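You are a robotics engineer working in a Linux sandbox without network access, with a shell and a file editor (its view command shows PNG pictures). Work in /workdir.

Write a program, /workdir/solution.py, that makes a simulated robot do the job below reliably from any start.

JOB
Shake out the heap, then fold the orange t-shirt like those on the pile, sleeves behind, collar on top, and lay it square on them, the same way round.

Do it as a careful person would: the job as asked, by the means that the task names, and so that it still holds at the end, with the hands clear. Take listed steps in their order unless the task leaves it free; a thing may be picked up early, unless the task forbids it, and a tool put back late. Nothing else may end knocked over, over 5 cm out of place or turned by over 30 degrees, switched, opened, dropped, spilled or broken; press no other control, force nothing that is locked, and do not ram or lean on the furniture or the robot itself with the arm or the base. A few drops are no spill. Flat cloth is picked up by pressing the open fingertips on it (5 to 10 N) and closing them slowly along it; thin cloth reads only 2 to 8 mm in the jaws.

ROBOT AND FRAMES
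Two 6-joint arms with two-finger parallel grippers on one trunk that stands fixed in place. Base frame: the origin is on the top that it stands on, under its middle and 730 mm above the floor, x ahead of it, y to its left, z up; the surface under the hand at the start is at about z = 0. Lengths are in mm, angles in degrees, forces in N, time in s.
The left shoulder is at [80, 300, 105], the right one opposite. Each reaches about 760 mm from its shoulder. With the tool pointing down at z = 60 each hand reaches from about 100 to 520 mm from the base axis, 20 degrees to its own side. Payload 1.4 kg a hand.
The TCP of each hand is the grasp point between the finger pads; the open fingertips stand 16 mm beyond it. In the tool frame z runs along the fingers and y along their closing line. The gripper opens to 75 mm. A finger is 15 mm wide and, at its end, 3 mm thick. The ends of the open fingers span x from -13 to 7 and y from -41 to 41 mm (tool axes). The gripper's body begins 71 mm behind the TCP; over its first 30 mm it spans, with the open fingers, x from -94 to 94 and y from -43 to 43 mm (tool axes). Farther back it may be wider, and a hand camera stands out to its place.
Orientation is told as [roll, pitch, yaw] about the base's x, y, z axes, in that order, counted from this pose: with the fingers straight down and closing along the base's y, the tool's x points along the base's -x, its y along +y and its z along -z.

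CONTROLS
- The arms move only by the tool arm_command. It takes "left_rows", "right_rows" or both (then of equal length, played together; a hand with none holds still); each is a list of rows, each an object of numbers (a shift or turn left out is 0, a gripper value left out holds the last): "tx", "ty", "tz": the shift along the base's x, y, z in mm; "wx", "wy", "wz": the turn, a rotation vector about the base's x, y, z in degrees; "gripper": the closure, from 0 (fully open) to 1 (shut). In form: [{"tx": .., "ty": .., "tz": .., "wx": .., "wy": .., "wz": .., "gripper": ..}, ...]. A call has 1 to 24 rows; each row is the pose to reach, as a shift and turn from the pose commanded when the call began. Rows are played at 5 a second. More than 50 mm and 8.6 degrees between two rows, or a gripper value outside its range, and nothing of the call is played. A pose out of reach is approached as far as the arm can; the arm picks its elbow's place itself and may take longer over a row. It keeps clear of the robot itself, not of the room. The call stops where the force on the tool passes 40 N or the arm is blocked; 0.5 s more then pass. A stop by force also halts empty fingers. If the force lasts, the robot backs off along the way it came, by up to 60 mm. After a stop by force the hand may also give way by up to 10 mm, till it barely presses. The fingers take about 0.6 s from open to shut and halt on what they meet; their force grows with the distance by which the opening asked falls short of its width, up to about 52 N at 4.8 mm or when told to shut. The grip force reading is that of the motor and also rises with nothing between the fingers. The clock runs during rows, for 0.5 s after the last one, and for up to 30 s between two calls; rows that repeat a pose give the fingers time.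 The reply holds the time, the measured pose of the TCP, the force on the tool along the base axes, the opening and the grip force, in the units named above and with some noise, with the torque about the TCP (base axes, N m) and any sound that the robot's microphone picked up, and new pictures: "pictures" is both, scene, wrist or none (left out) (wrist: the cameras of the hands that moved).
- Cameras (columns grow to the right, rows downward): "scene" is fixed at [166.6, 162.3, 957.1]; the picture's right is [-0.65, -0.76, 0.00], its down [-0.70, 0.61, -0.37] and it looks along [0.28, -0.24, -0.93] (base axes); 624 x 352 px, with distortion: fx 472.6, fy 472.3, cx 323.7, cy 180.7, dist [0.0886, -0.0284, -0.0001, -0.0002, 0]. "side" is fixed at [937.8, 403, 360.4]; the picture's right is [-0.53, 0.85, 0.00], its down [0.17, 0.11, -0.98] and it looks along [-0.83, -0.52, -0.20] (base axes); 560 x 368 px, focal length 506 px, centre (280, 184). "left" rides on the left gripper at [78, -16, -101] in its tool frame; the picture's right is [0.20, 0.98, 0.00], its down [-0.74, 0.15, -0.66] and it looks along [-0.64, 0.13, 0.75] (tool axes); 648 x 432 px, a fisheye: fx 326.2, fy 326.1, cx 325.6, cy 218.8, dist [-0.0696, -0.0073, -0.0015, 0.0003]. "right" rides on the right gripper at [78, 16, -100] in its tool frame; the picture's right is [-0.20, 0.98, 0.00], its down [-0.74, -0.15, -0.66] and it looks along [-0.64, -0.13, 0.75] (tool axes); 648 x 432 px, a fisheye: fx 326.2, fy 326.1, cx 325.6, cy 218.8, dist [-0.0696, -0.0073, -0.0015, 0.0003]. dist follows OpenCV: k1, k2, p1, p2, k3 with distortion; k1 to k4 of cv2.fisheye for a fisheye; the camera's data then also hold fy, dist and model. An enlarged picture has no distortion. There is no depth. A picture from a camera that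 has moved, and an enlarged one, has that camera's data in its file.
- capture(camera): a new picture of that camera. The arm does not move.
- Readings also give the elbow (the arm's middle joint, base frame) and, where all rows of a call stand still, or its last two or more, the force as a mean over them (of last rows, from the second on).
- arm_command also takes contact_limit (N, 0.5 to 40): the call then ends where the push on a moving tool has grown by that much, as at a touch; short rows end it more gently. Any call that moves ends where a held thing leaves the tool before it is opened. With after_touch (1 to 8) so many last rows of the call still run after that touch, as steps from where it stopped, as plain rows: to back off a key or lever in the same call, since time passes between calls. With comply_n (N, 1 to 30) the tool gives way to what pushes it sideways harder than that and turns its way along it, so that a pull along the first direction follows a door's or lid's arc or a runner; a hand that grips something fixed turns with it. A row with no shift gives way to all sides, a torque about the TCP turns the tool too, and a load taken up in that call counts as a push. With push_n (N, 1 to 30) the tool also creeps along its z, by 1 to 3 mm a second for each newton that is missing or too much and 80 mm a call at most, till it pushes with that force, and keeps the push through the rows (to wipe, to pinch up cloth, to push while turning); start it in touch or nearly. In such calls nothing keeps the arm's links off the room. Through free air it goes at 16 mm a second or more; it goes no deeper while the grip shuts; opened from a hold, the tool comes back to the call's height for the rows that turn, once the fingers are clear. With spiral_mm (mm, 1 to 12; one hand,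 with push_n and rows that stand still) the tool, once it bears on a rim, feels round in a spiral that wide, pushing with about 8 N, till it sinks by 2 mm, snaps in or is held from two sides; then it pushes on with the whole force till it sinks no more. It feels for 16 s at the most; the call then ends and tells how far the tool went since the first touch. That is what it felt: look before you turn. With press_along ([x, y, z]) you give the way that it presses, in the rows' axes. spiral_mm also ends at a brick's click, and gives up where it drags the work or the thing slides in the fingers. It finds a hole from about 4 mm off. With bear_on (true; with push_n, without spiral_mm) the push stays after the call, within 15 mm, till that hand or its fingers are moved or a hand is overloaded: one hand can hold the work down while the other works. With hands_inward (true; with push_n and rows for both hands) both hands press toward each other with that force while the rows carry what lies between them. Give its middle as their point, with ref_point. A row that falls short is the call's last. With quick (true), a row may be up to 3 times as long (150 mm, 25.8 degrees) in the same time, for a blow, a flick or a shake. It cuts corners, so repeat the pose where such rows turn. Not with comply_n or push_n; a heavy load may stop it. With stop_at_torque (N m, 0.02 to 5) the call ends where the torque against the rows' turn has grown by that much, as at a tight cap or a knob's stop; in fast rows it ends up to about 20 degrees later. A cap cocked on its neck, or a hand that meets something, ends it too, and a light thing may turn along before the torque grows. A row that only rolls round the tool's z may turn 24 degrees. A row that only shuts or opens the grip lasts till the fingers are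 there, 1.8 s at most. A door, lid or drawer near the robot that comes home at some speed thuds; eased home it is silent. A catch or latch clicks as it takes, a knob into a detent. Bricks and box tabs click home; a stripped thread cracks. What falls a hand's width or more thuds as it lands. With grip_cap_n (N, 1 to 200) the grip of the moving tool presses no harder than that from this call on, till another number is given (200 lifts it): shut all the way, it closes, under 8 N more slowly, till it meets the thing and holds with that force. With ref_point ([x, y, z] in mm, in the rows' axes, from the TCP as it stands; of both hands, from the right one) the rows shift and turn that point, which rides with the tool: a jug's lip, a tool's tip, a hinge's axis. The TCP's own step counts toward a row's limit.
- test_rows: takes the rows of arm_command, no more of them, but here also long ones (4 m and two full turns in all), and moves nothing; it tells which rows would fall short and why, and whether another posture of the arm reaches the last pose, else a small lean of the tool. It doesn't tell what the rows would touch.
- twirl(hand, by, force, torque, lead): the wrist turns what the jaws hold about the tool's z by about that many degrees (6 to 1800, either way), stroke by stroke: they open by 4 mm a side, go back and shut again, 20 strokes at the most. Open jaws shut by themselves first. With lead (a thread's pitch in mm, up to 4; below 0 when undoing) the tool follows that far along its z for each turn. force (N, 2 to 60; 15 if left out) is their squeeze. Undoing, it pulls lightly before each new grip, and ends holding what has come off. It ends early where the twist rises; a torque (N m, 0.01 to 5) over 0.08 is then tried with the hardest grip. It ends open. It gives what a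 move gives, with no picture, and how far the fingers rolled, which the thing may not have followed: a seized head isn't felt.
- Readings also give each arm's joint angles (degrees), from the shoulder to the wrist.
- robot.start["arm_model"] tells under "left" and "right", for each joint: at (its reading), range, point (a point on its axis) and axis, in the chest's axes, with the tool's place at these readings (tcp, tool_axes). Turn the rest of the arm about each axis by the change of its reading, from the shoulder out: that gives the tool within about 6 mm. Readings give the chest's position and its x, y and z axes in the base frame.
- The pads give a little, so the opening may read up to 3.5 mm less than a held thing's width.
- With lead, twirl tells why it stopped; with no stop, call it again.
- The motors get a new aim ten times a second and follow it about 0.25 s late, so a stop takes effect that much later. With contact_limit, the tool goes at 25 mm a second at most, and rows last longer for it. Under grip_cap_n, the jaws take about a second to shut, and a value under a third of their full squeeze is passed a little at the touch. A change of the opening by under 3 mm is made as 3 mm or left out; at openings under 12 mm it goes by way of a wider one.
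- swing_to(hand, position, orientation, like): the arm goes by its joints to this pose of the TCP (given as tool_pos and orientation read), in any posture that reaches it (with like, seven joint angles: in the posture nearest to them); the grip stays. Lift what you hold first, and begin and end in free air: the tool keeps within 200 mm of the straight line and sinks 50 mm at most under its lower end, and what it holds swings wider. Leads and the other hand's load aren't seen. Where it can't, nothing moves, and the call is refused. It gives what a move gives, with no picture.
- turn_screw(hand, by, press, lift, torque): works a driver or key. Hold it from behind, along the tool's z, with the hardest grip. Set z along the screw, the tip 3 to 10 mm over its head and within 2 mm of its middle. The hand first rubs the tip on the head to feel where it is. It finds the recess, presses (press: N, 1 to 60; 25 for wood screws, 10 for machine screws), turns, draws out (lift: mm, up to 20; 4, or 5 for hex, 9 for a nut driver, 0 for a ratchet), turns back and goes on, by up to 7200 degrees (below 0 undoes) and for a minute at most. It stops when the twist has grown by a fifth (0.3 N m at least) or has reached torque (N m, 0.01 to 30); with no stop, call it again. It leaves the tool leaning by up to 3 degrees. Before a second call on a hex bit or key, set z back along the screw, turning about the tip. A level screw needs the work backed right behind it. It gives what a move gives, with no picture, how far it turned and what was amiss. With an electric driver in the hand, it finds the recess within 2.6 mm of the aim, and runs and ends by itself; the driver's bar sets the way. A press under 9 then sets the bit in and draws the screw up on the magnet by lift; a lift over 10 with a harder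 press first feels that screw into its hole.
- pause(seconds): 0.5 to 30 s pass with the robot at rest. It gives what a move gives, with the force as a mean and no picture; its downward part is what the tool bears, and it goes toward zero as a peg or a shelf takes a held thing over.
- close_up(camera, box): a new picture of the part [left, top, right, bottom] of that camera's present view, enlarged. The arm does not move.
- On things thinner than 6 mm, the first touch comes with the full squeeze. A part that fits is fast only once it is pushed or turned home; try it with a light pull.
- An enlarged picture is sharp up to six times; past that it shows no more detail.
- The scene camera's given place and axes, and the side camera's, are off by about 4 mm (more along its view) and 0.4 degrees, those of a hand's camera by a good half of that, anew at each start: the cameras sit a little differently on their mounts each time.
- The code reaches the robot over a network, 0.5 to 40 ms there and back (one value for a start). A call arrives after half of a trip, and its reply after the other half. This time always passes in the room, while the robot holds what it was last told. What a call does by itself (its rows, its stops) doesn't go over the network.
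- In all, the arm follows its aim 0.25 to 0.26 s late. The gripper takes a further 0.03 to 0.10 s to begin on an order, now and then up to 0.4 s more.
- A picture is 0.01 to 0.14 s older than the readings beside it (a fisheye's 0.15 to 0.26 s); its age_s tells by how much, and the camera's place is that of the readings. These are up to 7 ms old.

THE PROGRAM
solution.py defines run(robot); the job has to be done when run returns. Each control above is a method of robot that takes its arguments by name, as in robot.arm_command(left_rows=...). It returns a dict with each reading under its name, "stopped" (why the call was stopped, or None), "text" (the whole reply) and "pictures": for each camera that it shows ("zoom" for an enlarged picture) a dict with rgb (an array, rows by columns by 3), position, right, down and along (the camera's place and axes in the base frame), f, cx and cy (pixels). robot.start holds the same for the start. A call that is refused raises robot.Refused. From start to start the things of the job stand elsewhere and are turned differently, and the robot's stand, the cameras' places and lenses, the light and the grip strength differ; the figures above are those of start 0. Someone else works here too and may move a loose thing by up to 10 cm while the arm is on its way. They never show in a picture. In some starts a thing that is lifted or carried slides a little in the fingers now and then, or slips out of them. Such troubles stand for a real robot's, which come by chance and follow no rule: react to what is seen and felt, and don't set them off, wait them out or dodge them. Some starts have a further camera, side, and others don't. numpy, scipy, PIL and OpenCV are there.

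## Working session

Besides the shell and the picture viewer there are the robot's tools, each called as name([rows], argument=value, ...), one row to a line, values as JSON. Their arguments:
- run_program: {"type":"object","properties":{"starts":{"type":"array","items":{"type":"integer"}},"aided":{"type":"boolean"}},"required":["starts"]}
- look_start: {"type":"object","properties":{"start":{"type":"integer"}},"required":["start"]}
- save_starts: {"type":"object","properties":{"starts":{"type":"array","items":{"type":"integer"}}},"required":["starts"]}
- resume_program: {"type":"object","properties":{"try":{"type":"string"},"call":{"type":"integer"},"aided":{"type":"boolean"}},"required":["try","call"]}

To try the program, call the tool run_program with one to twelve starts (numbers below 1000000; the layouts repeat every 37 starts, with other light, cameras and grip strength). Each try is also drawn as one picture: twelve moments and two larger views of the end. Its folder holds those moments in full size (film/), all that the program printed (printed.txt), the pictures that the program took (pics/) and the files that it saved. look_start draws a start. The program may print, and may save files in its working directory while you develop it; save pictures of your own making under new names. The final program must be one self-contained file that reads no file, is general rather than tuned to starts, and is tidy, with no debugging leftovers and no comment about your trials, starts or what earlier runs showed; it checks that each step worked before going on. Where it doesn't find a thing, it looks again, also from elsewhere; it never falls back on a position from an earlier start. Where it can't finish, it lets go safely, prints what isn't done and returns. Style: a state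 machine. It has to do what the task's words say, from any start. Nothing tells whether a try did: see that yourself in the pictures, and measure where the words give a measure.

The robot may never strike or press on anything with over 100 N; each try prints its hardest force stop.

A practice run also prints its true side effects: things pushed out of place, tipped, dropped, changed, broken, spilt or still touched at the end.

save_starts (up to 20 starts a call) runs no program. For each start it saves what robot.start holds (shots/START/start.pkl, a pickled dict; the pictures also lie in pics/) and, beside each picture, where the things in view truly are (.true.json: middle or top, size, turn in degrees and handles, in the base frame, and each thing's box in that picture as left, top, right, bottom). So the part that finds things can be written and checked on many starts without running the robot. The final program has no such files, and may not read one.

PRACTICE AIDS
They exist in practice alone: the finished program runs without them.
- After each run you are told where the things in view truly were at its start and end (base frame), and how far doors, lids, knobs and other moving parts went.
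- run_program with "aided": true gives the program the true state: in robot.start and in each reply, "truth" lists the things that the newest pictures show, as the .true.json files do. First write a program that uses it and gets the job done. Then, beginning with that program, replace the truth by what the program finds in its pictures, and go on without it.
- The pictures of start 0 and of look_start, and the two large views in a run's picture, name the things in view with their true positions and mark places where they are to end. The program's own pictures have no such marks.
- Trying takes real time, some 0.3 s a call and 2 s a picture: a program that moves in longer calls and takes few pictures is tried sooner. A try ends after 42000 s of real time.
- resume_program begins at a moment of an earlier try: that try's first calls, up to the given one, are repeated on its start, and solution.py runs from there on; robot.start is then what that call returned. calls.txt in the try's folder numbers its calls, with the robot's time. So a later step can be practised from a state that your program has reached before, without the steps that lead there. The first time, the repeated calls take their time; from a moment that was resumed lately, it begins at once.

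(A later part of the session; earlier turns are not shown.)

```bash
cd /workdir && cat dev/src/f_spread.py dev/src/g_shirt.py
```

```text
# ---------------------------------------------------------------- shaking out

SHAKE_HEIGHT, HANG_HEIGHT = 490.0, 425.0


@dataclass
class Lane:
    """A strip of table along which the hanging shirt is drawn toward the robot."""
    end: np.ndarray
    bearing: float
    run: float

    def place(self, hand, span, out, z):
        along = heading(self.bearing)
        return at_height(self.end + np.multiply.outer(out, along) + NOMINAL[hand].side * span / 2 * left_of(along), z)


def footprint(lengths, half_width, weight):
    """Where laid cloth will lie: how far out from the held edge, how far aside, and how much it matters."""
    return [[out, aside, weight] for out in lengths for aside in (-half_width, 0.0, half_width)]


LOOSE_SHAPE = np.array(footprint((0, 120, 250), 150.0, 1.0) + footprint([340], 60.0, 0.3))
FLAT_SHAPE = np.array(footprint((0, 100, 200, 300, 385), 150.0, 1.5) + footprint((250, 310), 232.0, 0.9))
EDGE_SHAPE = np.array(footprint([-15], 155.0, 4.0) + footprint((100, 200), 150.0, 0.5))


def rate_edges(table, bearings, shape):
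    """Places and bearings for a held edge, each with a cost for what the cloth would lie on."""
    ends = Grid([[90.0, -390.0], [330.0, 390.0]], 0.0, 15.0).points.reshape(-1, 2)
    ends, bearings = np.repeat(ends, len(bearings), 0), np.tile(bearings, len(ends))
    spots = ends[:, None] + shape[:, :1] * heading(bearings)[:, None] + shape[:, 1:2] * heading(bearings + 90)[:, None]
    return ends, bearings, (np.maximum(25.0 - table.grid.sample(table.room, spots), 0.0) / 25.0) ** 2 @ shape[:, 2]


def find_lanes(table, span, shape):
    """Lanes, best first, for cloth of this shape that is held by this span."""
    ends, bearings, costs = rate_edges(table, np.linspace(-48.0, 48.0, 13), shape)
    along, aside, runs = heading(bearings), heading(bearings + 90), np.full(len(ends), 450.0)
    for arm in NOMINAL.values():
        hand = ends + arm.side * span / 2 * aside
        offset = hand - arm.foot[:2]
        plate = norm(np.maximum(np.abs(offset) - [36.0, 100.0], 0.0))
        cramped = [150 - norm(offset), 45 - plate, 135 - norm(hand), 30 - table.grid.sample(table.room, hand)]
        edge = ends[:, None] + np.linspace(-135, 135, 7)[:, None] * aside[:, None]
        cramped += [165 - norm(edge - arm.foot[:2]).min(1), 140 - norm(edge).min(1)]
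        costs += (np.maximum(cramped, 0.0) ** 2).sum(0) / 50.0
        reach = np.sqrt(np.maximum(665.0 ** 2 - (offset * aside).sum(1) ** 2, 0))
        runs = np.minimum(runs, reach - (offset * along).sum(1))
        far = ends + 340.0 * along + arm.side * 130.0 * aside
        costs += (np.maximum(norm(far - arm.foot[:2]) - 500.0, 0.0) / 70.0) ** 2
    costs += ((450.0 - runs) / 40.0) ** 2 + (bearings / 60.0) ** 2
    for _ in range(4):
        i = costs.argmin()
        yield Lane(ends[i], bearings[i], runs[i])
        costs[(norm(ends - ends[i]) < 25) & (np.abs(bearings - bearings[i]) < 20)] = np.inf


def lay_down(lane, hand, span):
    share = np.linspace(1.0, 0.0, 9)
    return lane.place(hand, span, lane.run * share, 10.0 + (HANG_HEIGHT - 10.0) * share ** 1.25)


def facing_of(points):
    """The bearing square to the line between the left hand's point and the right hand's."""
    return wrap(angle(points[0] - points[1]) - 90.0)


def abreast(points, middles, facings, span, **manner):
    """Strokes for both hands, which start at these points and then keep this span about a common way."""
    aside = at_height(np.reshape(span, (-1, 1)) / 2 * heading(facings + 90.0), 0.0)
    manner.setdefault("wipe", at_height(-22.0 * heading(facings[-1]), 2.0))
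    return {hand: Stroke(np.vstack([point, (middles + NOMINAL[hand].side * aside)[1:]]), facings, **manner)
            for hand, point in zip(HANDS, points)}


def plan_spread(hands, points, span, shape):
    """A plan to take the shirt at two points (left hand, right hand), lift it over a lane and lay it along it."""
    share, middle, apart = np.linspace(0.0, 1.0, 7), np.mean(points, 0)[:2], norm(points[0] - points[1])
    for lane in find_lanes(hands.table, span, shape):
        lift = at_height(between([middle, lane.place("left", 0.0, 0.6 * lane.run, 0.0)[:2]], share),
                         between([points[:, 2].max() + 70.0, SHAKE_HEIGHT], share ** 0.7))
        middles = np.vstack([at_height(middle, 0.0), lift, lay_down(lane, "left", 0.0)])
        facings = np.pad(between([facing_of(points), lane.bearing], share), (1, 9), "edge")
        spans = np.r_[apart, apart - 16.0 * share, [span] * 9]
        plan = hands.plan(abreast(points, middles, facings, spans))
        if plan:
            return plan, lane
    return None


def plan_swap(hands, points):
    """A plan to lay the held edge down with one end behind the other, so that the hands can change places."""
    ends, bearings, costs = rate_edges(hands.table, np.array([-90.0, -80.0, -70.0, 70.0, 80.0, 90.0]), EDGE_SHAPE)
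    span, middle = min(norm(points[0] - points[1]), 260.0), np.mean(points, 0)[:2]
    for i in np.argsort(costs + (norm(ends - [310.0, 0.0]) / 40.0) ** 2)[:60:3]:
        along = heading(bearings[i])
        keys = [[*middle, 70.0, facing_of(points)], [*ends[i] + 110.0 * along + [60.0, 0.0], 450.0, bearings[i] / 2],
                [*ends[i] + 170.0 * along, 220.0, bearings[i]], [*ends[i], 10.0, bearings[i]]]
        way = np.vstack([[*middle, 0.0, facing_of(points)], dense(keys, 5)])
        eased = np.interp(np.arange(len(way)), [1, 6], [1.0, 0.0])
        plan = hands.plan(abreast(points, way[:, :3], way[:, 3], span + eased * (norm(points[0] - points[1]) - span)))
        if plan and plan_spread(hands, at_height([plan[h].stroke.way[-1] for h in HANDS[::-1]], 0.0), span, FLAT_SHAPE):
            return plan, Lane(ends[i], bearings[i], 250.0)
    return None


def spread(hands, plan, lane, span):
    """Lift the pinched shirt, draw it taut or to this span, shake it and lay it down."""
    def aloft(width, moves, pace):
        ways = {hand: [lane.place(hand, width, 0.6 * lane.run + out, SHAKE_HEIGHT + up) for out, up in moves] for hand in HANDS}
        onward = hands.plan_onward(ways, lane.bearing, lets_go=False)
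        for i in range(len(moves) if onward else 0):
            hands.advance(onward, slice(3 + i, 4 + i), pace)
        return onward

    hands.advance(plan, slice(3, 4), STEADY)
    hands.advance(plan, slice(4, 10), 70.0)
    while True:
        hands.check_hold(plan)
        width = norm(hands.tip("left") - hands.tip("right"))
        pull = (hands.rig.lag("left") - hands.rig.lag("right"))[:2] @ heading(lane.bearing + 90.0)
        if pull > 20.0 or width > span - 1.0 or not aloft(min(width + 36.0, span), [(0, 0)], STEADY):
            break
    width -= 2.0 * max(pull - 8.0, 0.0)
    aloft(width, [(-50, -80), (40, 0), (-50, -80), (40, 0)], FLICK)
    for shift, narrowing in itertools.product((0.0, 30.0, 60.0), (0.0, 30.0)):
        moved = replace(lane, end=lane.end + shift * heading(lane.bearing), run=lane.run - 1.5 * shift)
        ways = {hand: lay_down(moved, hand, width - narrowing) for hand in HANDS}
        if onward := hands.plan_onward(ways, lane.bearing, wipe=plan["left"].stroke.wipe):
            plan = onward
            break
    hands.advance(plan, slice(-12, -11), 70.0)
    hands.advance(plan, slice(-11, -3), STEADY)
    hands.check_hold(plan)
    hands.let_go(plan)


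def plan_fetch(hands, hand, point, lane):
    """A plan to lift the shirt by one point and draw it across the lane, where both hands reach it."""
    middle = min(0.45 * lane.run, 170.0)
    keys = [point, at_height(point[:2] + [40.0, 0.0], 260.0), lane.place(hand, -200.0, middle, SHAKE_HEIGHT),
            lane.place(hand, 300.0, middle, 25.0)]
    way = dense(keys, 6)
    return hands.plan({hand: Stroke(way, np.unwrap(NOMINAL[hand].bearing(way), period=360.0) + 90.0)})


# ---------------------------------------------------------------- the shirt as seen

def mirrored(half):
    """A line that runs from the right side to the left, given by its left half."""
    half = np.array(half, float)
    return np.vstack([half[:0:-1] * [1.0, -1.0], half])


class Pattern:
    """A stretch of outline, with the cloth on its left, as points on and beside it and their depths in the cloth."""

    def __init__(self, corners, margin=3.0):
        lengths = np.r_[0.0, np.cumsum(norm(np.diff(corners, axis=0)))]
        line = between(corners, np.interp(np.linspace(0, lengths[-1], 60), lengths, np.arange(len(corners))))
        inward = left_of(unit(np.gradient(line, axis=0)))
        self.points = np.vstack([line - margin * inward, line + 3.0 * inward])
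        self.depths = np.repeat([-margin, 3.0], len(line))
        self.turn_step = np.degrees(1.0 / norm(line).mean())


# The flat shirt, counted from the middle of its hem toward the collar.
LENGTH, HALF_WIDTH, HALF_STRIP, ARMPIT = 402.0, 152.0, 81.0, 225.0
HEM_END = Pattern(mirrored([[0, 0], [0, HALF_WIDTH - 3], [130, HALF_WIDTH]])[::-1], 20.0)
COLLAR_END = Pattern(mirrored([[0, 0], [2, 30], [13, 53], [-1, 78]]))


class Sight:
    """The outline of the largest thing in a mask of a mosaic."""

    def __init__(self, mosaic, mask):
        self.mosaic, self.grid = mosaic, mosaic.grid
        self.outline = self.grid.outline(opened(closed(mask, 3), 1))
        if self.outline is None or len(self.outline) < 120:
            raise Setback("a shirt is not where it was")
        self.mask = self.grid.fill(self.outline)
        self.depth = depth_in(self.mask, self.grid.step)
        self.points = self.grid.points[self.mask]
        self.area = len(self.points) * self.grid.step ** 2
        in_view = depth_in(np.pad(self.mosaic.seen[1:-1, 1:-1], 1), self.grid.step)
        self.whole = (self.grid.sample(in_view, self.outline) < 4.0).sum() < 30

    def within(self, tip, radius=36.0):
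        """A place for a pinch: the middle of the cloth near a point of the outline."""
        return self.points[norm(self.points - tip) < radius].mean(0)

    def tips(self):
        return cv2.approxPolyDP(cv2.convexHull(self.outline.astype(np.float32)), 22.0, True)[:, 0].astype(float)

    def nearest(self, point):
        return self.outline[norm(self.outline - point).argmin()]

    def tip_near(self, point, outward):
        return self.outline[(self.outline @ unit(outward) - 0.5 * norm(self.outline - point)).argmax()]

    def reach(self, frame, asides):
        """How far ahead the cloth reaches in a frame, at each of these distances aside; NaN where there is none."""
        u, v = frame.local(self.outline).T
        return np.array([max(u[np.abs(v - aside) < 3.0], default=np.nan) for aside in asides])

    def find(self, pattern, near=None):
        """The frame in which a pattern fits the outline best, anywhere or near a given frame, and the misfit."""
        def misfits(poses):
            spots = poses[..., None, :2] + pattern.points @ turn(2, -poses[..., 2])[..., :2, :2]
            return np.sqrt(np.minimum((self.grid.sample(self.depth, spots) - pattern.depths) ** 2, 900.0).mean(-1))

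        if near is None:
            origins, bearings = self.outline[::5], np.arange(0.0, 360.0, 6.0)
        else:
            origins, bearings = Grid(near.origin, 54.0, 6.0).points.reshape(-1, 2), near.bearing + np.arange(-24, 25, 6)
        poses = np.c_[np.repeat(origins, len(bearings), 0), np.tile(bearings, len(origins))]
        poses = poses[np.argsort(misfits(poses))[:24]]
        moves = np.array(list(itertools.product((0, -1, 1, -2, 2), repeat=3))) * [1.0, 1.0, pattern.turn_step]
        for step in (3.0, 2.0, 1.0, 0.5):
            poses = poses + step * moves[misfits(poses[:, None] + step * moves).argmin(1)]
        best = poses[misfits(poses).argmin()]
        return Frame(best[:2], wrap(best[2])), misfits(best)

    def shows_print(self):
        """Whether the light print of the shirt's front shows."""
        tint, inner = self.mosaic.tint, self.depth > 8.0
        light = (tint[..., 1] > np.median(tint[inner][:, 1]) + 0.35) & ~is_orange(tint - [0.04, 0.0, 0.0])
        return (light & inner).sum() > 100


def look_at_shirt(eyes, around, z=3.0, colour=is_orange):
    """Look at the place around these points, and further where the shirt goes on beyond what was seen."""
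    around, views, count = np.asarray(around, float)[:, :2], [], 3
    for _ in range(3):
        grid = Grid(around, 30.0, 50.0)
        near = depth_in(grid.fill(cv2.convexHull(around.astype(np.float32))[:, 0]), grid.step) > -30
        views += eyes.look(grid.points[near], count, z)
        mosaic = Mosaic(eyes, views, Grid(around, 150.0, 2.0), z)
        sight = Sight(mosaic, mosaic.mask(colour))
        if sight.whole:
            break
        around, count = sight.outline + 40.0 * unit(sight.outline - sight.points.mean(0)), 2
    return sight


@dataclass
class Body:
    """The outstretched shirt: its frame leads from the middle of the hem to the middle of the collar."""
    sight: Sight
    frame: Frame
    length: float
    collar_misfit: float

    def outermost(self, side, low, high):
        """The point of the outline farthest out on a side (1 left, -1 right) within a stretch, in the body's frame."""
        local = self.frame.local(self.sight.outline)
        return local[np.where((local[:, 0] > low) & (local[:, 0] < high), side * local[:, 1], -np.inf).argmax()]

    def edges(self, side):
        """How far the cloth reaches to a side, at places from the hem up to the shoulder."""
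        return np.array([side * self.outermost(side, u - 4, u + 4)[1] for u in np.linspace(30, self.length - 45, 14)])

    def is_stretched(self):
        return self.collar_misfit < 6.0 and -38.0 < self.length - LENGTH < 28.0

    def is_strip(self):
        left, right = self.edges(1), self.edges(-1)
        even = np.abs(left + right - 2.0 * HALF_STRIP - 6.0).max() < 28.0 and np.abs(left - right)[-6:].mean() < 28.0
        return even and self.is_stretched()


def trace_body(sight, guess):
    """The body near a guessed frame, whether its sides are folded in or not."""
    collar, misfit = sight.find(COLLAR_END, Frame(guess.place([LENGTH, 0.0]), guess.bearing))
    frame = guess
    for _ in range(2):
        u, v = frame.local(sight.points).T
        hem = np.percentile(u[np.abs(v - np.median(v)) < 60.0], 1) - 4.0
        band = v[(u > hem + 20.0) & (u < hem + 50.0)]
        edges = np.array([np.percentile(band, 99) + 2.0, 2.0 - np.percentile(band, 1)])
        excess = edges - np.where(edges > (HALF_WIDTH + HALF_STRIP) / 2, HALF_WIDTH, HALF_STRIP)
        origin = frame.place([hem, (excess[0] - excess[1]) / 2])
        frame = Frame(origin, angle(collar.origin - origin))
    return Body(sight, frame, norm(collar.origin - frame.origin), misfit)


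@dataclass
class Packet:
    """The folded shirt, still face down: its frame leads from the middle of the fold to the collar."""
    sight: Sight
    frame: Frame
    length: float
    width: float

    def is_sound(self):
        size = np.array([self.length, self.width])
        return np.abs(size - 2.0 * FOLDED_HALF).max() < 30.0 and self.sight.area > 0.76 * size.prod()


def trace_packet(sight, guess):
    """The packet that lies along a guessed frame."""
    stations = np.linspace(*np.percentile(guess.local(sight.points)[:, 0], [12, 80]), 12)
    middles = (sight.reach(guess.turned(90.0), -stations) - sight.reach(guess.turned(-90.0), stations)) / 2
    frame = guess.turned(np.degrees(np.polyfit(stations, middles, 1)[0]))
    low, high = np.percentile(frame.local(sight.points), [0.2, 99.8], axis=0) + [[-1.0], [1.0]]
    return Packet(sight, Frame(frame.place([low[0], (low[1] + high[1]) / 2]), frame.bearing), *(high - low))


# ---------------------------------------------------------------- the pile

# A folded shirt, counted from its middle; the frame leads from the collar to the fold.
PILE_RIM = PILE_TOP - 11.0
FOLDED_HALF = np.array([114.0, 94.0])
FOLDED = Pattern(mirrored([[107, 0], [105, 83], [-89, 90], [-103, 60], [-112, 50], [-102, 25], [-99, 0]]))
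NECK_OPENING = Grid([[-85.0, -30.0], [-40.0, 30.0]], 0.0, 5.0).points
CORNERS = np.array([[1.0, 1.0], [1.0, -1.0], [-1.0, -1.0], [-1.0, 1.0]])


def find_pile(eyes, around):
    """The frame of the pile's top shirt. Its collar shows in the outline, and by being darker than the chest."""
    sight = look_at_shirt(eyes, around, PILE_RIM, is_blue)
    middle, _, bearing = cv2.minAreaRect(sight.outline.astype(np.float32))

    def doubt(fit):
        neck, chest = (sight.grid.sample(sight.mosaic.tint, fit[0].place(k * NECK_OPENING)).mean() for k in (1, -1))
        return fit[1] + 5.0 * (neck - chest)

    pile, misfit = min((sight.find(FOLDED, Frame(np.array(middle), bearing + a)) for a in (0, 90, 180, 270)), key=doubt)
    if misfit > 7.0:
        raise Setback("the pile is not in plain sight")
    return pile


class Stacked:
    """The shirt on the pile. Its edges are counted round from the fold."""

    def __init__(self, sight, pile):
        self.sight = sight
        frames, halves = [pile.turned(90.0 * i) for i in range(4)], np.tile(FOLDED_HALF, 2)
        self.overhang = np.array([frame.local(sight.outline)[:, 0].max() for frame in frames]) - halves
        self.edges = np.array([sight.reach(frame, np.linspace(-0.7, 0.7, 11) * across) - half
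                               for frame, half, across in zip(frames, halves, halves[::-1])])
        collar, self.collar_misfit = sight.find(COLLAR_END, Frame(pile.place([-100.0, 0.0]), pile.bearing + 180.0))
        self.collar_aside = pile.local(collar.origin)[1] - (self.overhang[1] - self.overhang[3]) / 2

    def is_neat(self):
        return np.abs(self.overhang).max() < 16.0 and np.abs(self.overhang[:2] + self.overhang[2:]).max() < 19.0


def inspect_pile(eyes, pile):
    """Look down on each edge of the pile, and take the shirt's outline there from that view."""
    corners, outward = pile.place(CORNERS * FOLDED_HALF), heading(pile.bearing + np.arange(0.0, 360.0, 90.0))
    z = PILE_TOP + 8.0
    views = [eyes.look_down(np.linspace(corners[1 - i], corners[-i], 5), outward[i], z) for i in range(4)]
    mosaic = Mosaic(eyes, views, Grid(corners, 150.0, 2.0), z)
    beyond = (mosaic.grid.points - pile.origin) @ outward.T - np.tile(FOLDED_HALF, 2)
    nearest = (np.moveaxis(beyond, -1, 0) - 1000.0 * (mosaic.details == 0)).argmax(0)
    return Stacked(Sight(mosaic, np.choose(nearest, is_orange(mosaic.tints)) & mosaic.seen), pile)
```

```bash
cd /workdir && cat dev/src/h_fold.py dev/src/j_job.py
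```

```text
# ---------------------------------------------------------------- folding

def arc(start, end, height):
    phase = np.linspace(0.0, np.pi, 9)
    share = 0.35 * (1.0 - np.cos(phase)) + 0.3 * phase / np.pi
    return between([start, end], share) + np.outer(height * np.sin(phase), UP)


def next_tuck(body):
    """The point to fold in next, in the body's frame: on each side the hem, then the sleeve."""
    for side, stretch in itertools.product((1, -1), ((42.0, 50.0), (ARMPIT, np.inf))):
        tip = body.outermost(side, *stretch)
        if side * tip[1] > HALF_STRIP + 30.0:
            return tip
    return None


def plan_tuck(hands, body, tip):
    """A plan to turn a point of the edge over the fold line. A sleeve goes a little further, to draw the armpit in."""
    side = np.sign(tip[1])
    inward, strokes = -side * heading(body.frame.bearing + 90.0), []
    for inset in np.arange(10.0, 45.0, 8.0) + 4.0 * min(hands.misses, 2):
        start, radius = body.frame.place(tip) + inset * inward, abs(tip[1]) - inset - HALF_STRIP
        end = body.frame.place([tip[0] + 14.0 * (tip[0] > ARMPIT), side * (HALF_STRIP - radius + 2.0)])
        if hands.table.grid.sample(hands.table.room, start - 20.0 * inward) > -4.0:
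            stroke = Stroke(arc(at_height(start, 2.0), at_height(end, 12.0), max(0.8 * radius, 15.0)), angle(inward),
                            opening=40.0, wipe=at_height(25.0 * inward, 0.0))
            strokes += [replace(stroke, leeway=30.0, slant=np.linspace(15.0 * (not hands.misses), -25.0, 9)), stroke]
    return hands.plan_either(*strokes[:4])


def rear_points(sight, frame, span, inset):
    """Places for both hands, square to a frame, this far inside the cloth's rear edge."""
    rear = -sight.reach(frame.turned(180.0), [-span / 2, span / 2])
    return at_height(frame.place(np.c_[np.minimum(rear.max(), rear + 8.0) + inset, [span / 2, -span / 2]]), 3.0)


def plan_double(hands, body):
    """A plan to take the strip by its hem and lay that on the shoulders."""
    frame, span = body.frame, 2.0 * HALF_STRIP - 44.0
    points = rear_points(body.sight, frame, span, 3.0 + 5.0 * min(hands.misses, 2))
    end = frame.place([2.0 * body.length - 456.0 - frame.local(points)[:, 0].mean(), 0.0])
    way = arc(points.mean(0), at_height(end, 26.0), 135.0)
    return hands.plan(abreast(points, way, np.full(9, frame.bearing), span, slant=np.linspace(9.0, -35.0, 9),
                              wipe=at_height(30.0 * heading(frame.bearing), 0.0)))


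# ---------------------------------------------------------------- stacking

# How a held edge is raised off the table and laid down again: ahead and up, as shares of the length that hangs.
RAISING = np.array([[0, 0], [0.06, 0.25], [0.25, 0.58], [0.55, 0.85], [0.8, 1.1], [0.8, 1.4]])
LAYING = np.array([[-0.57, 1.15], [-0.55, 0.97], [-0.45, 0.83], [-0.28, 0.68], [-0.07, 0.52], [0.15, 0.36],
                   [0.32, 0.21], [0.39, 0.11]])


def carrying_ends(point, facing, length, target):
    """The ways that raise cloth which lies ahead of a point, and that lay it, turned over, about a target."""
    raised = at_height(point + np.outer(length * RAISING[:, 0], heading(facing)), 3.0 + length * RAISING[:, 1])
    return raised, at_height(target.place(length * LAYING * [1.0, 0.0]), PILE_TOP + length * LAYING[:, 1])


def plan_stack(hands, packet, target):
    """A plan to take the packet by both ends of its fold and lay it face up on the target."""
    span = packet.width - 54.0
    points = rear_points(packet.sight, packet.frame, span, 8.0)
    raised, laid = carrying_ends(points.mean(0)[:2], packet.frame.bearing, packet.length, target)
    way = np.vstack([raised, np.linspace(raised[-1], laid[0], 4)[1:-1], laid])
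    facings = np.interp(np.arange(len(way)), [5, 8], [packet.frame.bearing, target.bearing])
    return hands.plan(abreast(points, way, facings, span, slant=np.linspace(15.0, 0.0, len(way)), opening=52.0,
                              wipe=at_height(48.0 * heading(target.bearing), 0.0)))


def plan_lone_stack(hands, packet, target):
    """The same with one hand in the middle of the fold, for a pile that only this hand reaches."""
    point = rear_points(packet.sight, packet.frame, 20.0, 8.0).mean(0)[:2]
    raised, laid = carrying_ends(point, packet.frame.bearing, packet.length, target)
    hand = min(HANDS, key=lambda h: norm(target.origin - NOMINAL[h].foot[:2]))
    foot, plans = NOMINAL[hand].foot[:2], []
    ends = np.array([raised[-1, :2], laid[0, :2]]) - foot
    for radius, rounds in itertools.product((None, 170.0), (0.0, 360.0, -360.0)):
        radii = between([norm(ends[0]), *[radius or norm(ends).mean()] * 2, norm(ends[1])], np.linspace(0, 3, 9))
        swing = foot + radii[:, None] * heading(np.linspace(*angle(ends), 9))
        way = np.vstack([raised, at_height(swing, np.linspace(raised[-1, 2], laid[0, 2], 9))[1:-1], laid])
        facings = np.interp(np.arange(len(way)), [5, 13], [packet.frame.bearing, target.bearing + rounds])
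        plans.append(hands.plan({hand: Stroke(way, facings, 30.0, np.linspace(15.0, 0.0, len(way)), 52.0,
                                              at_height(22.0 * heading(target.bearing), 3.0))}))
    return min(filter(None, plans), key=cost_of, default=None)


# ---------------------------------------------------------------- the job

HEM_SPAN = 275.0


class State(Enum):
    SURVEY = "the things have not been found"
    SHAKE_OUT = "the shirt is not shaken out flat"
    FOLD_SIDES = "the shirt's sides are not folded in"
    FOLD_HEM = "the shirt is not folded in half"
    STACK = "the shirt is not on the pile"
    CHECK = "the shirt does not lie neatly on the pile"
    DONE = "nothing is left to do"


# How often each state may be gone through.
PATIENCE = {State.SURVEY: 5, State.SHAKE_OUT: 50, State.FOLD_SIDES: 50, State.FOLD_HEM: 14, State.STACK: 12,
            State.CHECK: 16}


class Hold(Enum):
    """What the shirt was held by when it was last laid down."""
    NONE, TIPS, HEM, HEM_TO_SWAP = range(4)


class Job:
    """The state machine. Each state looks at what the last one left, acts at most once and names the next state."""

    def __init__(self, robot):
        self.rig, self.table = Rig(robot), Table()
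        self.eyes, self.hands = Eyes(self.rig), Hands(self.rig, self.table)
        self.visits = dict.fromkeys(State, 0)
        self.around = None          # points round the place where the shirt should be
        self.sight = None           # the last look, if nothing has been touched since
        self.pile = self.body = None
        self.hold, self.lane, self.held_ends = Hold.NONE, None, None
        self.hem_holds = self.tucks = self.restacks = 0
        self.correction = np.zeros(2)

    # The states

    def survey(self):
        views = []
        for hand in HANDS:
            views += self.eyes.survey(hand, jitter=2.0 * (self.visits[State.SURVEY] - 1))
            if calibrate(self.rig, hand, views) < 8:
                raise Setback("a camera does not find the robot's feet")
        self.eyes.learn_colours(views)
        mosaic = self.table.chart(self.eyes, views)
        shirt, pile = (self.table.grid.outline((mosaic.share(colour) > 0.6) & (self.table.inland > 0))
                       for colour in (is_orange, is_blue))
        if shirt is None or pile is None:
            raise Setback("the shirt or the pile is not in sight")
        self.around, self.pile = shirt, find_pile(self.eyes, pile)
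        return State.SHAKE_OUT

    def shake_out(self):
        sight = self.look()
        if self.hold is Hold.HEM_TO_SWAP and self.spread_by_hem(self.held_corners(sight)[::-1]):
            return State.SHAKE_OUT
        laid = Frame(self.lane.end, self.lane.bearing) if self.hold is Hold.HEM else None
        hem, misfit = sight.find(HEM_END, laid)
        if misfit < (10.0 if laid else 6.5):
            self.body, self.tucks = trace_body(sight, hem), 0
            if self.ready_to_fold():
                return State.FOLD_SIDES
            if self.turn_face_down(sight, hem) if self.hem_holds < 2 else self.spread_by_sleeves():
                return State.SHAKE_OUT
        if not self.spread_by_tips(sight, self.tip_pairs(sight)):
            self.fetch(sight)
        return State.SHAKE_OUT

    def fold_sides(self):
        self.body = trace_body(self.look(5.0), self.body.frame)
        if not self.body.is_stretched() or self.tucks > 8:
            return State.SHAKE_OUT
        tip = next_tuck(self.body)
        if tip is None:
            return State.FOLD_HEM
        plan = plan_tuck(self.hands, self.body, tip)
        self.hold, self.hem_holds = Hold.NONE, 0
        if not plan:
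            return State.SHAKE_OUT
        self.tucks += 1
        self.make(plan, GENTLE)
        return State.FOLD_SIDES

    def fold_hem(self):
        self.body = trace_body(self.look(5.0), self.body.frame)
        plan = self.body.is_strip() and plan_double(self.hands, self.body)
        if not plan:
            return State.SHAKE_OUT
        self.make(plan, CARRYING)
        self.around = self.body.frame.place([0.72 * self.body.length, 0.0] + CORNERS * FOLDED_HALF)
        return State.STACK

    def stack(self):
        packet = trace_packet(self.look(10.0), self.body.frame)
        if not packet.is_sound():
            return State.SHAKE_OUT
        self.pile = find_pile(self.eyes, self.pile.place(CORNERS * FOLDED_HALF))
        plan = plan_stack(self.hands, packet, self.pile)
        if not plan:
            return State.SHAKE_OUT
        self.restacks, self.correction = 0, np.zeros(2)
        self.around = np.vstack([self.around, self.pile.place(CORNERS * FOLDED_HALF)])
        self.make(plan, CARRYING)
        return State.CHECK

    def check(self):
        stacked = inspect_pile(self.eyes, self.pile)
        self.around = stacked.sight.outline
        return State.DONE if stacked.is_neat() else State.SHAKE_OUT

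    # Their parts

    def look(self, z=3.0):
        self.sight = self.sight or look_at_shirt(self.eyes, self.around, z)
        self.around = self.sight.outline
        return self.sight

    def make(self, plan, pace):
        self.sight = None
        self.hands.make(plan, pace)

    def ready_to_fold(self):
        body = self.body
        trunk = body.frame.place(Grid([[20.0, -125.0], [body.length - 50.0, 125.0]], 0.0, 10.0).points)
        cuffs = [body.outermost(side, ARMPIT, np.inf) for side in (1, -1)]
        flat = body.is_stretched() and body.sight.grid.sample(body.sight.depth, trunk).min() > -8.0
        clear = self.table.grid.sample(self.table.room, trunk).min() > 0.0
        return (flat and clear and not body.sight.shows_print() and plan_double(self.hands, body)
                and all(abs(cuff[1]) > HALF_WIDTH + 20.0 and plan_tuck(self.hands, body, cuff) for cuff in cuffs))

    def pinch_place(self, sight, tip, radius=36.0):
        """A place for a pinch near a point of the outline, with the height of what bears it; NaN if that is unsure."""
        point = sight.within(tip, radius)
        on_pile = np.clip(self.pile.local(point), 22.0 - FOLDED_HALF, FOLDED_HALF - 22.0)
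        if norm(self.pile.place(on_pile) - point) < 30.0:
            return at_height(self.pile.place(on_pile), PILE_TOP)
        return at_height(point, 0.0 if self.table.grid.sample(self.table.room, point) > 0.0 else np.nan)

    def held_corners(self, sight):
        outward = unit(self.held_ends - self.held_ends.mean(0)) - 0.6 * heading(self.lane.bearing)
        return np.array([self.pinch_place(sight, sight.tip_near(*pair), 32.0) for pair in zip(self.held_ends, outward)])

    def tip_pairs(self, sight):
        """What hung lowest with each point held before, and then the pairs of tips that lie farthest apart."""
        pairs = sorted(itertools.combinations(sight.tips(), 2), key=lambda pair: -norm(pair[0] - pair[1]))
        if self.hold is not Hold.TIPS:
            return pairs
        lowest = sight.outline[(sight.outline @ heading(self.lane.bearing)).argmax()]
        return [(lowest, sight.tip_near(end, end - sight.points.mean(0))) for end in self.held_ends] + pairs

    def lay(self, hold, plan, lane, newer_first=HANDS):
        self.sight, self.lane = None, lane
        self.hands.pinch(plan)
        self.hold = Hold.NONE
        self.around = [lane.place(hand, 460.0, out, 0.0)[:2] for hand in HANDS for out in (0.0, 390.0)]
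        if hold is Hold.HEM_TO_SWAP:
            self.hands.carry(plan, 60.0)
        else:
            spread(self.hands, plan, lane, HEM_SPAN if hold is Hold.HEM else 520.0)
        self.hold, self.held_ends = hold, np.array([self.hands.tip(hand)[:2] for hand in newer_first])

    def turn_face_down(self, sight, hem):
        """Hold the hem so that the shirt comes to lie face down, or else prepare that hold."""
        corners = np.array([self.pinch_place(sight, sight.nearest(hem.place([-5.0, side * 160.0])), 32.0)
                            for side in ((-1, 1) if sight.shows_print() else (1, -1))])
        if self.spread_by_hem(corners):
            return True
        if not sight.shows_print() and self.body.length < LENGTH - 70.0:
            return self.spread_by_hem(corners[::-1])
        if found := plan_swap(self.hands, corners[::-1]):
            self.hem_holds = 0
            self.lay(Hold.HEM_TO_SWAP, *found)
        return bool(found)

    def spread_by_hem(self, corners):
        if found := self.hands.misses < 3 and plan_spread(self.hands, corners, HEM_SPAN, FLAT_SHAPE):
            self.lay(Hold.HEM, *found)
            self.hem_holds += 1
        return bool(found)

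    def spread_by_sleeves(self):
        cuffs = self.body.frame.place([self.body.outermost(side, ARMPIT + 50.0, np.inf) for side in (1, -1)])
        return self.spread_by_tips(self.body.sight, [cuffs])

    def spread_by_tips(self, sight, pairs):
        for pair in pairs[self.hands.misses // 2:][:10]:
            points = np.array([self.pinch_place(sight, tip) for tip in pair])
            order = min((1, -1), key=lambda o: abs(facing_of(points[::o])))
            apart = norm(points[0] - points[1])
            if found := apart > 110.0 and plan_spread(self.hands, points[::order], max(380.0, apart), LOOSE_SHAPE):
                self.hem_holds = 0
                self.lay(Hold.TIPS, *found, HANDS[::order])
                return True
        return False

    def fetch(self, sight):
        lane = next(find_lanes(self.table, 380.0, LOOSE_SHAPE))
        for tip in self.rig.random.permutation(sight.outline)[:20]:
            point = self.pinch_place(sight, tip, 50.0)
            hand = min(HANDS, key=lambda h: abs(norm(point[:2] - NOMINAL[h].foot[:2]) - 300.0))
            if plan := plan_fetch(self.hands, hand, point, lane):
                self.hold = Hold.NONE
                self.around = np.vstack([self.around, plan[hand].stroke.way[-7:, :2]])
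                self.make(plan, 70.0)
                return
        raise Setback("the shirt is out of reach")

    def run(self):
        steps = {State.SURVEY: self.survey, State.SHAKE_OUT: self.shake_out, State.FOLD_SIDES: self.fold_sides,
                 State.FOLD_HEM: self.fold_hem, State.STACK: self.stack, State.CHECK: self.check}
        state = State.SURVEY
        while state is not State.DONE and self.visits[state] < PATIENCE[state]:
            self.visits[state] += 1
            try:
                state = steps[state]()
                self.hands.misses = 0
            except Setback as setback:
                print(f"Looking again, because {setback}.")
                self.sight = None
                with suppress(Setback):
                    self.hands.set_down()
                self.hands.misses += 1
        with suppress(Setback):
            self.rig.travel(dict.fromkeys(HANDS, PARK))
            self.rig.flush()
        if state is not State.DONE:
            print(f"Not done: {state.value}.")


def run(robot):
    Job(robot).run()
```

```bash
cd /workdir && cat dev/g4.py dev/g5.py dev/g6.py dev/gl.py dev/trace.py dev/x1.py dev/build.py dev/ld.py dev/last.sh
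```

```text
GOALS = np.array([[105, 83], [105, -83], [-89, -88], [-89, 88]], float)
def corners_of(k, pile):
    L = pile.local(k.sight.outline); return L[(L @ (CORNERS * [[1, 1], [1, 1], [.6, 1], [.6, 1]]).T).argmax(0)]
def tug(robot, j, k):
    C = corners_of(k, j.pile); lack = np.maximum((GOALS - C) * CORNERS, 0); i = norm(lack).argmax(); log('NOTE corners', R0(C), 'lack', R0(norm(lack)))
    if norm(lack[i]) < 12: return False
    pull = GOALS[i] - C[i]; a = C[i] - CORNERS[i] * [14, 14]
    way = at_height(j.pile.place(np.linspace(a, a + pull + 4 * unit(pull), 5)), PILE_TOP + np.array([4, 16, 20, 18, 12]))
    d = j.pile.bearing + angle(pull)
    j.hands.make(j.hands.plan_either(Stroke(way, d, 30., opening=44., wipe=at_height(15 * heading(d), 3.))), CREEP); return True
def main(robot):
    j = job_of(robot, (431, 249, 1.2)); f = Frame(np.array([324., -131.]), 18.); j.around = f.place([[0, 100], [0, -100], [230, 100], [230, -100]])
    p = trace_packet(j.look(10.), f)
    carry_snap(robot, j.hands, plan_lone_stack(j.hands, p, j.pile), [6, 8, 17, 20], 34.)
    for n in range(6):
        k = inspect_pile(j.eyes, j.pile); snap(robot, ('side',))
        if n == 5 or not tug(robot, j, k): break
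def flip_on_table(robot, j):
    global PILE_TOP
    f = Frame(np.array([324., -131.]), 18.); j.around = f.place([[0, 100], [0, -100], [230, 100], [230, -100]])
    p = trace_packet(j.look(10.), f); T = Frame(np.array([350., -70.]), 5.)
    PILE_TOP = 0.; plan = plan_stack(j.hands, p, T); PILE_TOP = 50.
    j.make(plan, CARRYING); j.around = T.place(CORNERS * FOLDED_HALF)
    return trace_packet(j.look(10.), Frame(T.place([110, 0]), 185.))
def spread_open(hands, plan, i, newtons, top=75.):
    for n, w in enumerate(np.r_[0, 0, np.linspace(15, top, 7), top]):
        hands.rig.lead({h: [r.arm.pressing(r.postures[i], newtons + n % 2)] for h, r in plan.items()}, CREEP, {h: w for h in plan})
    hands.rig.flush()
def main(robot):
    j = job_of(robot, (431, 249, 1.2)); p = flip_on_table(robot, j); H = j.hands; log('NOTE flipped at call', robot.n)
    pt = p.frame.place([30, 0]); L = p.length - 22
    raised, laid = carrying_ends(pt, p.frame.bearing, L, Frame(j.pile.place([-5, 0]), j.pile.bearing)); laid[-1, 2] = PILE_TOP + 8
    way = np.vstack([raised, np.linspace(raised[-1], laid[0], 4)[1:-1], laid])
    plan = H.plan({'left': Stroke(way, np.interp(np.arange(16), [5, 8], [p.frame.bearing - 90, j.pile.bearing + 90]), 5., opening=75.)})
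    H.misses = 1; H.pinch(plan); snap(robot, ('side',))
    for a, b in ((3, 6), (6, 8), (8, 12), (12, 15), (15, -3)):
        H.advance(plan, slice(a, b), 30.); H.check_hold(plan); snap(robot, ('side',))
    spread_open(H, plan, -4, 8.); H.advance(plan, slice(-3, None), GENTLE)
    inspect_pile(j.eyes, j.pile); snap(robot, ('side',))
    for u in (0, -60):
        plan = H.plan({'left': Stroke(at_height(j.pile.place([[u, 0]]), PILE_TOP + 6.), j.pile.bearing + 90., 5., opening=0.)})
        H.rig.travel({'left': plan['left'].postures[0]}); H.advance(plan, slice(1, 3), GENTLE); spread_open(H, plan, 2, 5.); H.advance(plan, slice(-3, None), GENTLE)
        inspect_pile(j.eyes, j.pile); snap(robot, ('side',))
def zoom(robot):
    cv2.imwrite('p%02d_z.jpg' % NSNAP[0], robot.close_up(camera='side', box=[370, 245, 560, 368])['pictures']['zoom']['rgb'][..., ::-1]); NSNAP[0] += 1
def lone(robot, j, p, inset):
    H = j.hands; pt = p.frame.place([inset, 0]); L = p.length - inset + 8
    raised, laid = carrying_ends(pt, p.frame.bearing, L, Frame(j.pile.place([112 - inset - 0.39 * L, 0]), j.pile.bearing)); laid[-1, 2] = PILE_TOP + 8
    way = np.vstack([raised, np.linspace(raised[-1], laid[0], 4)[1:-1], laid])
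    plan = H.plan({'left': Stroke(way, np.interp(np.arange(16), [5, 8], [p.frame.bearing - 90, j.pile.bearing + 90]), 5., opening=75.)})
    H.misses = 1; H.pinch(plan); H.misses = 0
    for a, b in ((3, 12), (12, -3)):
        H.advance(plan, slice(a, b), 36.); H.check_hold(plan); snap(robot, ('side',))
    spread_open(H, plan, -4, 8.); H.advance(plan, slice(-3, None), GENTLE)
def main(robot):
    j = job_of(robot, (431, 249, 1.2)); p = flip_on_table(robot, j); lone(robot, j, p, 45.)
    for n in range(5):
        k = inspect_pile(j.eyes, j.pile); zoom(robot)
        if n == 4 or not tug(robot, j, k): break
def job_of(robot, pile, body=None, around=None):
    rig, eyes, table, hands = resumed(robot); j = Job.__new__(Job); r0 = robot.start
    j.__init__(robot); j.rig, j.eyes, j.table, j.hands = rig, eyes, table, hands
    j.pile = Frame(np.array(pile[:2], float), pile[2])
    if body:
        f = Frame(np.array(body[:2], float), body[2]); j.around = f.place([[0, 100], [0, -100], [420, 100], [420, -100]]); j.body = trace_body(j.look(5.), f); j.tucks = 1
    return j
def end_at(s, f, v, way):
    L = f.local(s.outline); sel = abs(L[:, 1] - v) < 4; return s.outline[sel][(way * L[sel, 0]).argmax()]
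def carry_snap(robot, hands, plan, cuts, pace):
    hands.pinch(plan)
    for a, b in zip([3] + cuts, cuts + [-3]):
        hands.advance(plan, slice(a, b), pace); hands.check_hold(plan); snap(robot, ('side',))
    log('WIDTHS', [hands.rig.width(h) for h in plan]); hands.let_go(plan)
def final(robot, j):
    inspect_pile(j.eyes, j.pile); snap(robot)
# ======== tracing of the real job
class Halt(Exception): pass
CAP = 4200; SPY = [None]; TAG = ['']; PEND = []
def flush_look(marks=(), lines=(), tag=''):
    if PEND:
        eyes, s, call, extra = PEND.pop(); n, SPY[0].n = SPY[0].n, call
        save_sight(SPY[0], eyes, s, '%d #%d %s %s' % (NLOOK[0], call, TAG[0], tag), marks, list(lines) + extra); SPY[0].n = n
def wrapped(owner, name):
    def deco(f):
        old = owner[name] if isinstance(owner, dict) else getattr(owner, name)
        def new(*a, **k): return f(old, *a, **k)
        owner.__setitem__(name, new) if isinstance(owner, dict) else setattr(owner, name, new)
    return deco
@wrapped(globals(), 'look_at_shirt')
def _(old, eyes, around, z=3.0, colour=is_orange):
    flush_look(); s = old(eyes, around, z, colour)
    if colour is is_orange: PEND.append((eyes, s, SPY[0].n, []))
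    return s
@wrapped(globals(), 'find_pile')
def _(old, *a):
    f = old(*a); p = SPY[0].truth.get('folded blue t-shirt')
    log('PILE', R0(f.origin), round(f.bearing, 1), p and ('truth at', R0(f.local(p['centre'])), round(wrap(p['yaw'] - 90 - f.bearing), 1))); return f
@wrapped(globals(), 'trace_body')
def _(old, *a):
    b = old(*a); log('BODY', R0(b.frame.origin), round(b.frame.bearing), 'len %.0f k %.1f' % (b.length, b.collar_misfit), R0(b.edges(1)[::2]), R0(b.edges(-1)[::2]))
    if PEND: PEND[0][3].extend(b.frame.place([[0, k], [b.length, k]]) for k in (HALF_STRIP, -HALF_STRIP))
    return b
@wrapped(Hands, 'pinch')
def _(old, self, plan, *a):
    flush_look([o.stroke.way[0] for o in plan.values()]); log('PINCH', brief(plan)); return old(self, plan, *a)
@wrapped(Table, 'chart')
def _(old, self, eyes, views):
    m = old(self, eyes, views); robot = SPY[0]
    pickle.dump(dict(start=dict(robot.start), views=pack(views), truth=dict(robot.truth), errors=errors_of(eyes.rig), colour=eyes.table_colour, table={k: v for k, v in self.__dict__.items() if isinstance(v, np.ndarray)}), open('survey.pkl', 'wb'))
    return m
@wrapped(Mosaic, '__init__')
def _(old, self, eyes, views, *a): self.views = list(views); old(self, eyes, views, *a)
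@wrapped(globals(), 'trace_packet')
def _(old, *a):
    p = old(*a); log('PACKET', R0(p.frame.origin), round(p.frame.bearing, 1), R0([p.length, p.width]), 'fill %.2f' % (p.sight.area / p.length / p.width)); return p
@wrapped(globals(), 'inspect_pile')
def _(old, eyes, pile):
    flush_look(); k = old(eyes, pile); PEND.append((eyes, k.sight, SPY[0].n, [pile.place((CORNERS * FOLDED_HALF)[[0, 1, 2, 3, 0]])])); T = SPY[0].truth.get('orange t-shirt')
    log('OVERHANG far,left,near,right', R0(k.overhang), 'med', R0(np.median(np.nan_to_num(k.edges, nan=-99), 1)), 'collar %.0f %.1f' % (k.collar_aside, k.collar_misfit), k.is_neat(), T and (R0(np.c_[pile.local(np.array(T['own_corners'])), np.array(T['own_corners'])[:, 2]]), R0(pile.local(T['neck'])), T['top_z'])); return k
def traced(name):
    @wrapped(Job, name)
    def _(old, self, *a):
        if not a:
            if time.time() - SPY[0].t0 > CAP: raise Halt('time')
        TAG[0] = name; t0 = time.process_time()
        try: r = old(self, *a)
        except Setback as e: log('SETBACK', name, e); raise
        if not a and r.name.lower() != name: log('STATE', name, '->', r.name, 'call', SPY[0].n, 't %.0f real %.0f cpu %.1f' % (SPY[0].t, time.time() - SPY[0].t0, time.process_time() - t0))
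        return r
for _n in 'survey shake_out fold_sides fold_hem stack check turn_face_down spread_by_hem spread_by_tips fetch'.split(): traced(_n)
def run(robot):
    SPY[0] = robot = Spy(robot)
    try: main(robot)
    except Halt as e: log('HALT', e)
    except Exception: log(traceback.format_exc())
    flush_look()
def main(robot): Job(robot).run()
CAP = 4500
@wrapped(Job, 'check')
def _(old, self):
    old(self); raise Halt('checked')
"""build.py EXPERIMENT [RUN whose survey is embedded]"""
import sys,glob,pickle,zlib,base64,numpy as np
src=''.join(open(f).read() for f in sorted(glob.glob('/workdir/dev/src/*.py')))
if len(sys.argv)>1: src+=open('/workdir/dev/hook.py').read()+''.join(open(f'/workdir/dev/{e}.py').read() for e in sys.argv[1].split(','))
if len(sys.argv)>2:
    S=pickle.load(open(f'/workdir/runs/{sys.argv[2]}/survey.pkl','rb')); L=lambda v:np.asarray(v).tolist()
    D=dict(pictures={h:{k:L(v) for k,v in S['start']['pictures'][h].items() if k!='rgb'} for h in('left','right')},truth=S['truth'],pose={k:L(v) for k,v in S['start'].items() if k.endswith(('tool_pos','orientation'))},errors={h:L(e) for h,e in S['errors'].items()},colour={h:L(e) for h,e in S['colour'].items()},
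        table={k:np.clip(v,-200,200).astype('i2').tobytes() for k,v in S['table'].items()})
    src+='STATE = %r\n'%base64.b85encode(zlib.compress(pickle.dumps(D,4),9))
open('/workdir/solution.py','w').write(src.rstrip('\n')+'\n')
import glob,pickle,sys,time,json
sys.path.insert(0,'/workdir/dev')
exec(compile(''.join(open(f).read() for f in sorted(glob.glob('/workdir/dev/src/*.py'))),'src','exec'))
from fake import Fake
from mk import mont
np.set_printoptions(precision=1,suppress=True,linewidth=200)
def R0(x): return np.round(np.asarray(x, float)).astype(int).tolist()
def unpack(vs): return [View(h,cv2.imdecode(b,1)[...,::-1].copy(),j) for h,b,j in vs]
def rig_of(start):
    f=Fake(globals()); f.start=start; return Rig(f)
def top(im): return np.ascontiguousarray(np.swapaxes(im,0,1)[::-1,::-1,::-1]).clip(0,255).astype('u1')
def rect(t): return np.array(t['centre'][:2])+np.array([[1,1],[1,-1],[-1,-1],[-1,1]])*t['size'][:2]/2@turn(2,t['yaw'])[:2,:2].T
def truth0(s):
    T={}
    for f in glob.glob(f'/workdir/shots/{s%37}/pics/*.true.json'):
        for t in json.load(open(f))['things']: T[t['name']]=t
    return T
def show(tint): return top(np.exp(tint)*[140,168,146])
_S={}
def load(run,n,z=3.0):
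    """the Sight of a saved look, and the saved data"""
    import os
    D=pickle.load(open(f'/workdir/runs/{run}/look{n:02d}.pkl','rb'))
    if run not in _S:
        f=f'/workdir/runs/{run}/survey.pkl'
        S=pickle.load(open(f if os.path.exists(f) else glob.glob('/workdir/runs/*_start'+run.split('start')[1].split('_')[0]+'/survey.pkl')[-1],'rb')); _S[run]=rig_of(S['start'])
    rig=_S[run]; rig.arms={h:Arm(h,e) for h,e in D['errors'].items()}
    eyes=Eyes.__new__(Eyes); eyes.rig=rig; eyes.table_colour=D['colour']; D['eyes']=eyes
    m=Mosaic(eyes,unpack(D['views']),Grid(D['outline'],150.,2.),z); return Sight(m,m.mask(is_orange)),D
def hands_of(run):
    S=pickle.load(open(f'/workdir/runs/{run}/survey.pkl','rb'))
    rig=rig_of(S['start']); rig.arms={h:Arm(h,e) for h,e in S['errors'].items()}; tb=Table(); eyes=Eyes.__new__(Eyes); eyes.rig=rig; eyes.table_colour=S['colour']; tb.chart(eyes,unpack(S['views'])); return Hands(rig,tb)
def att(r, i):
    k = np.nanargmin(np.abs(r.choices[i] - r.postures[i]).sum(1)); return (int(wrap(TWIST[k] - 90, 180)), int(LEAN[k]), int(ROLL[k]))
def brief(plan): return plan and [(h[0], att(r, 2), att(r, -4), round(float(r.cost), 1)) for h, r in plan.items()]
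def fake_sight(poly):
    class M: pass
    m=M(); m.grid=Grid(poly,150.,2.); m.seen=np.ones(m.grid.shape,bool); return Sight(m,m.grid.fill(poly))
def fake_body(f,half=150.):
    H=np.array([[0,150],[245,150],[225,195],[320,235],[375,150],[415,55],[402,0]],float); H[:,1]=np.minimum(H[:,1],half) if half<150 else H[:,1]
    return Body(fake_sight(f.place(np.vstack([H,H[::-1]*[1,-1]]))),f,402.,1.)
def fake_packet(f):
    g=Frame(f.place([190,0]),f.bearing); return Packet(fake_sight(g.place([[0,95],[0,-95],[222,-90],[222,90]])),g,222.,190.)
d=$(ls -d /workdir/runs/* | tail -1); date; grep -v LOOK $d/log.txt | grep -v "^  #" | cut -c1-200; grep -o " w[0-9]\.[0-9]\| w1[0-9]\.[0-9]" $d/log.txt | grep -v w0.0 | uniq | tr -d '\n'; grep -E "STOPPED|ODD" $d/log.txt | cut -c1-250; python3 /workdir/dev/mk.py ${1:-6} ${2:-330} $d/v*.jpg $(ls $d/p*.jpg 2>/dev/null)
```

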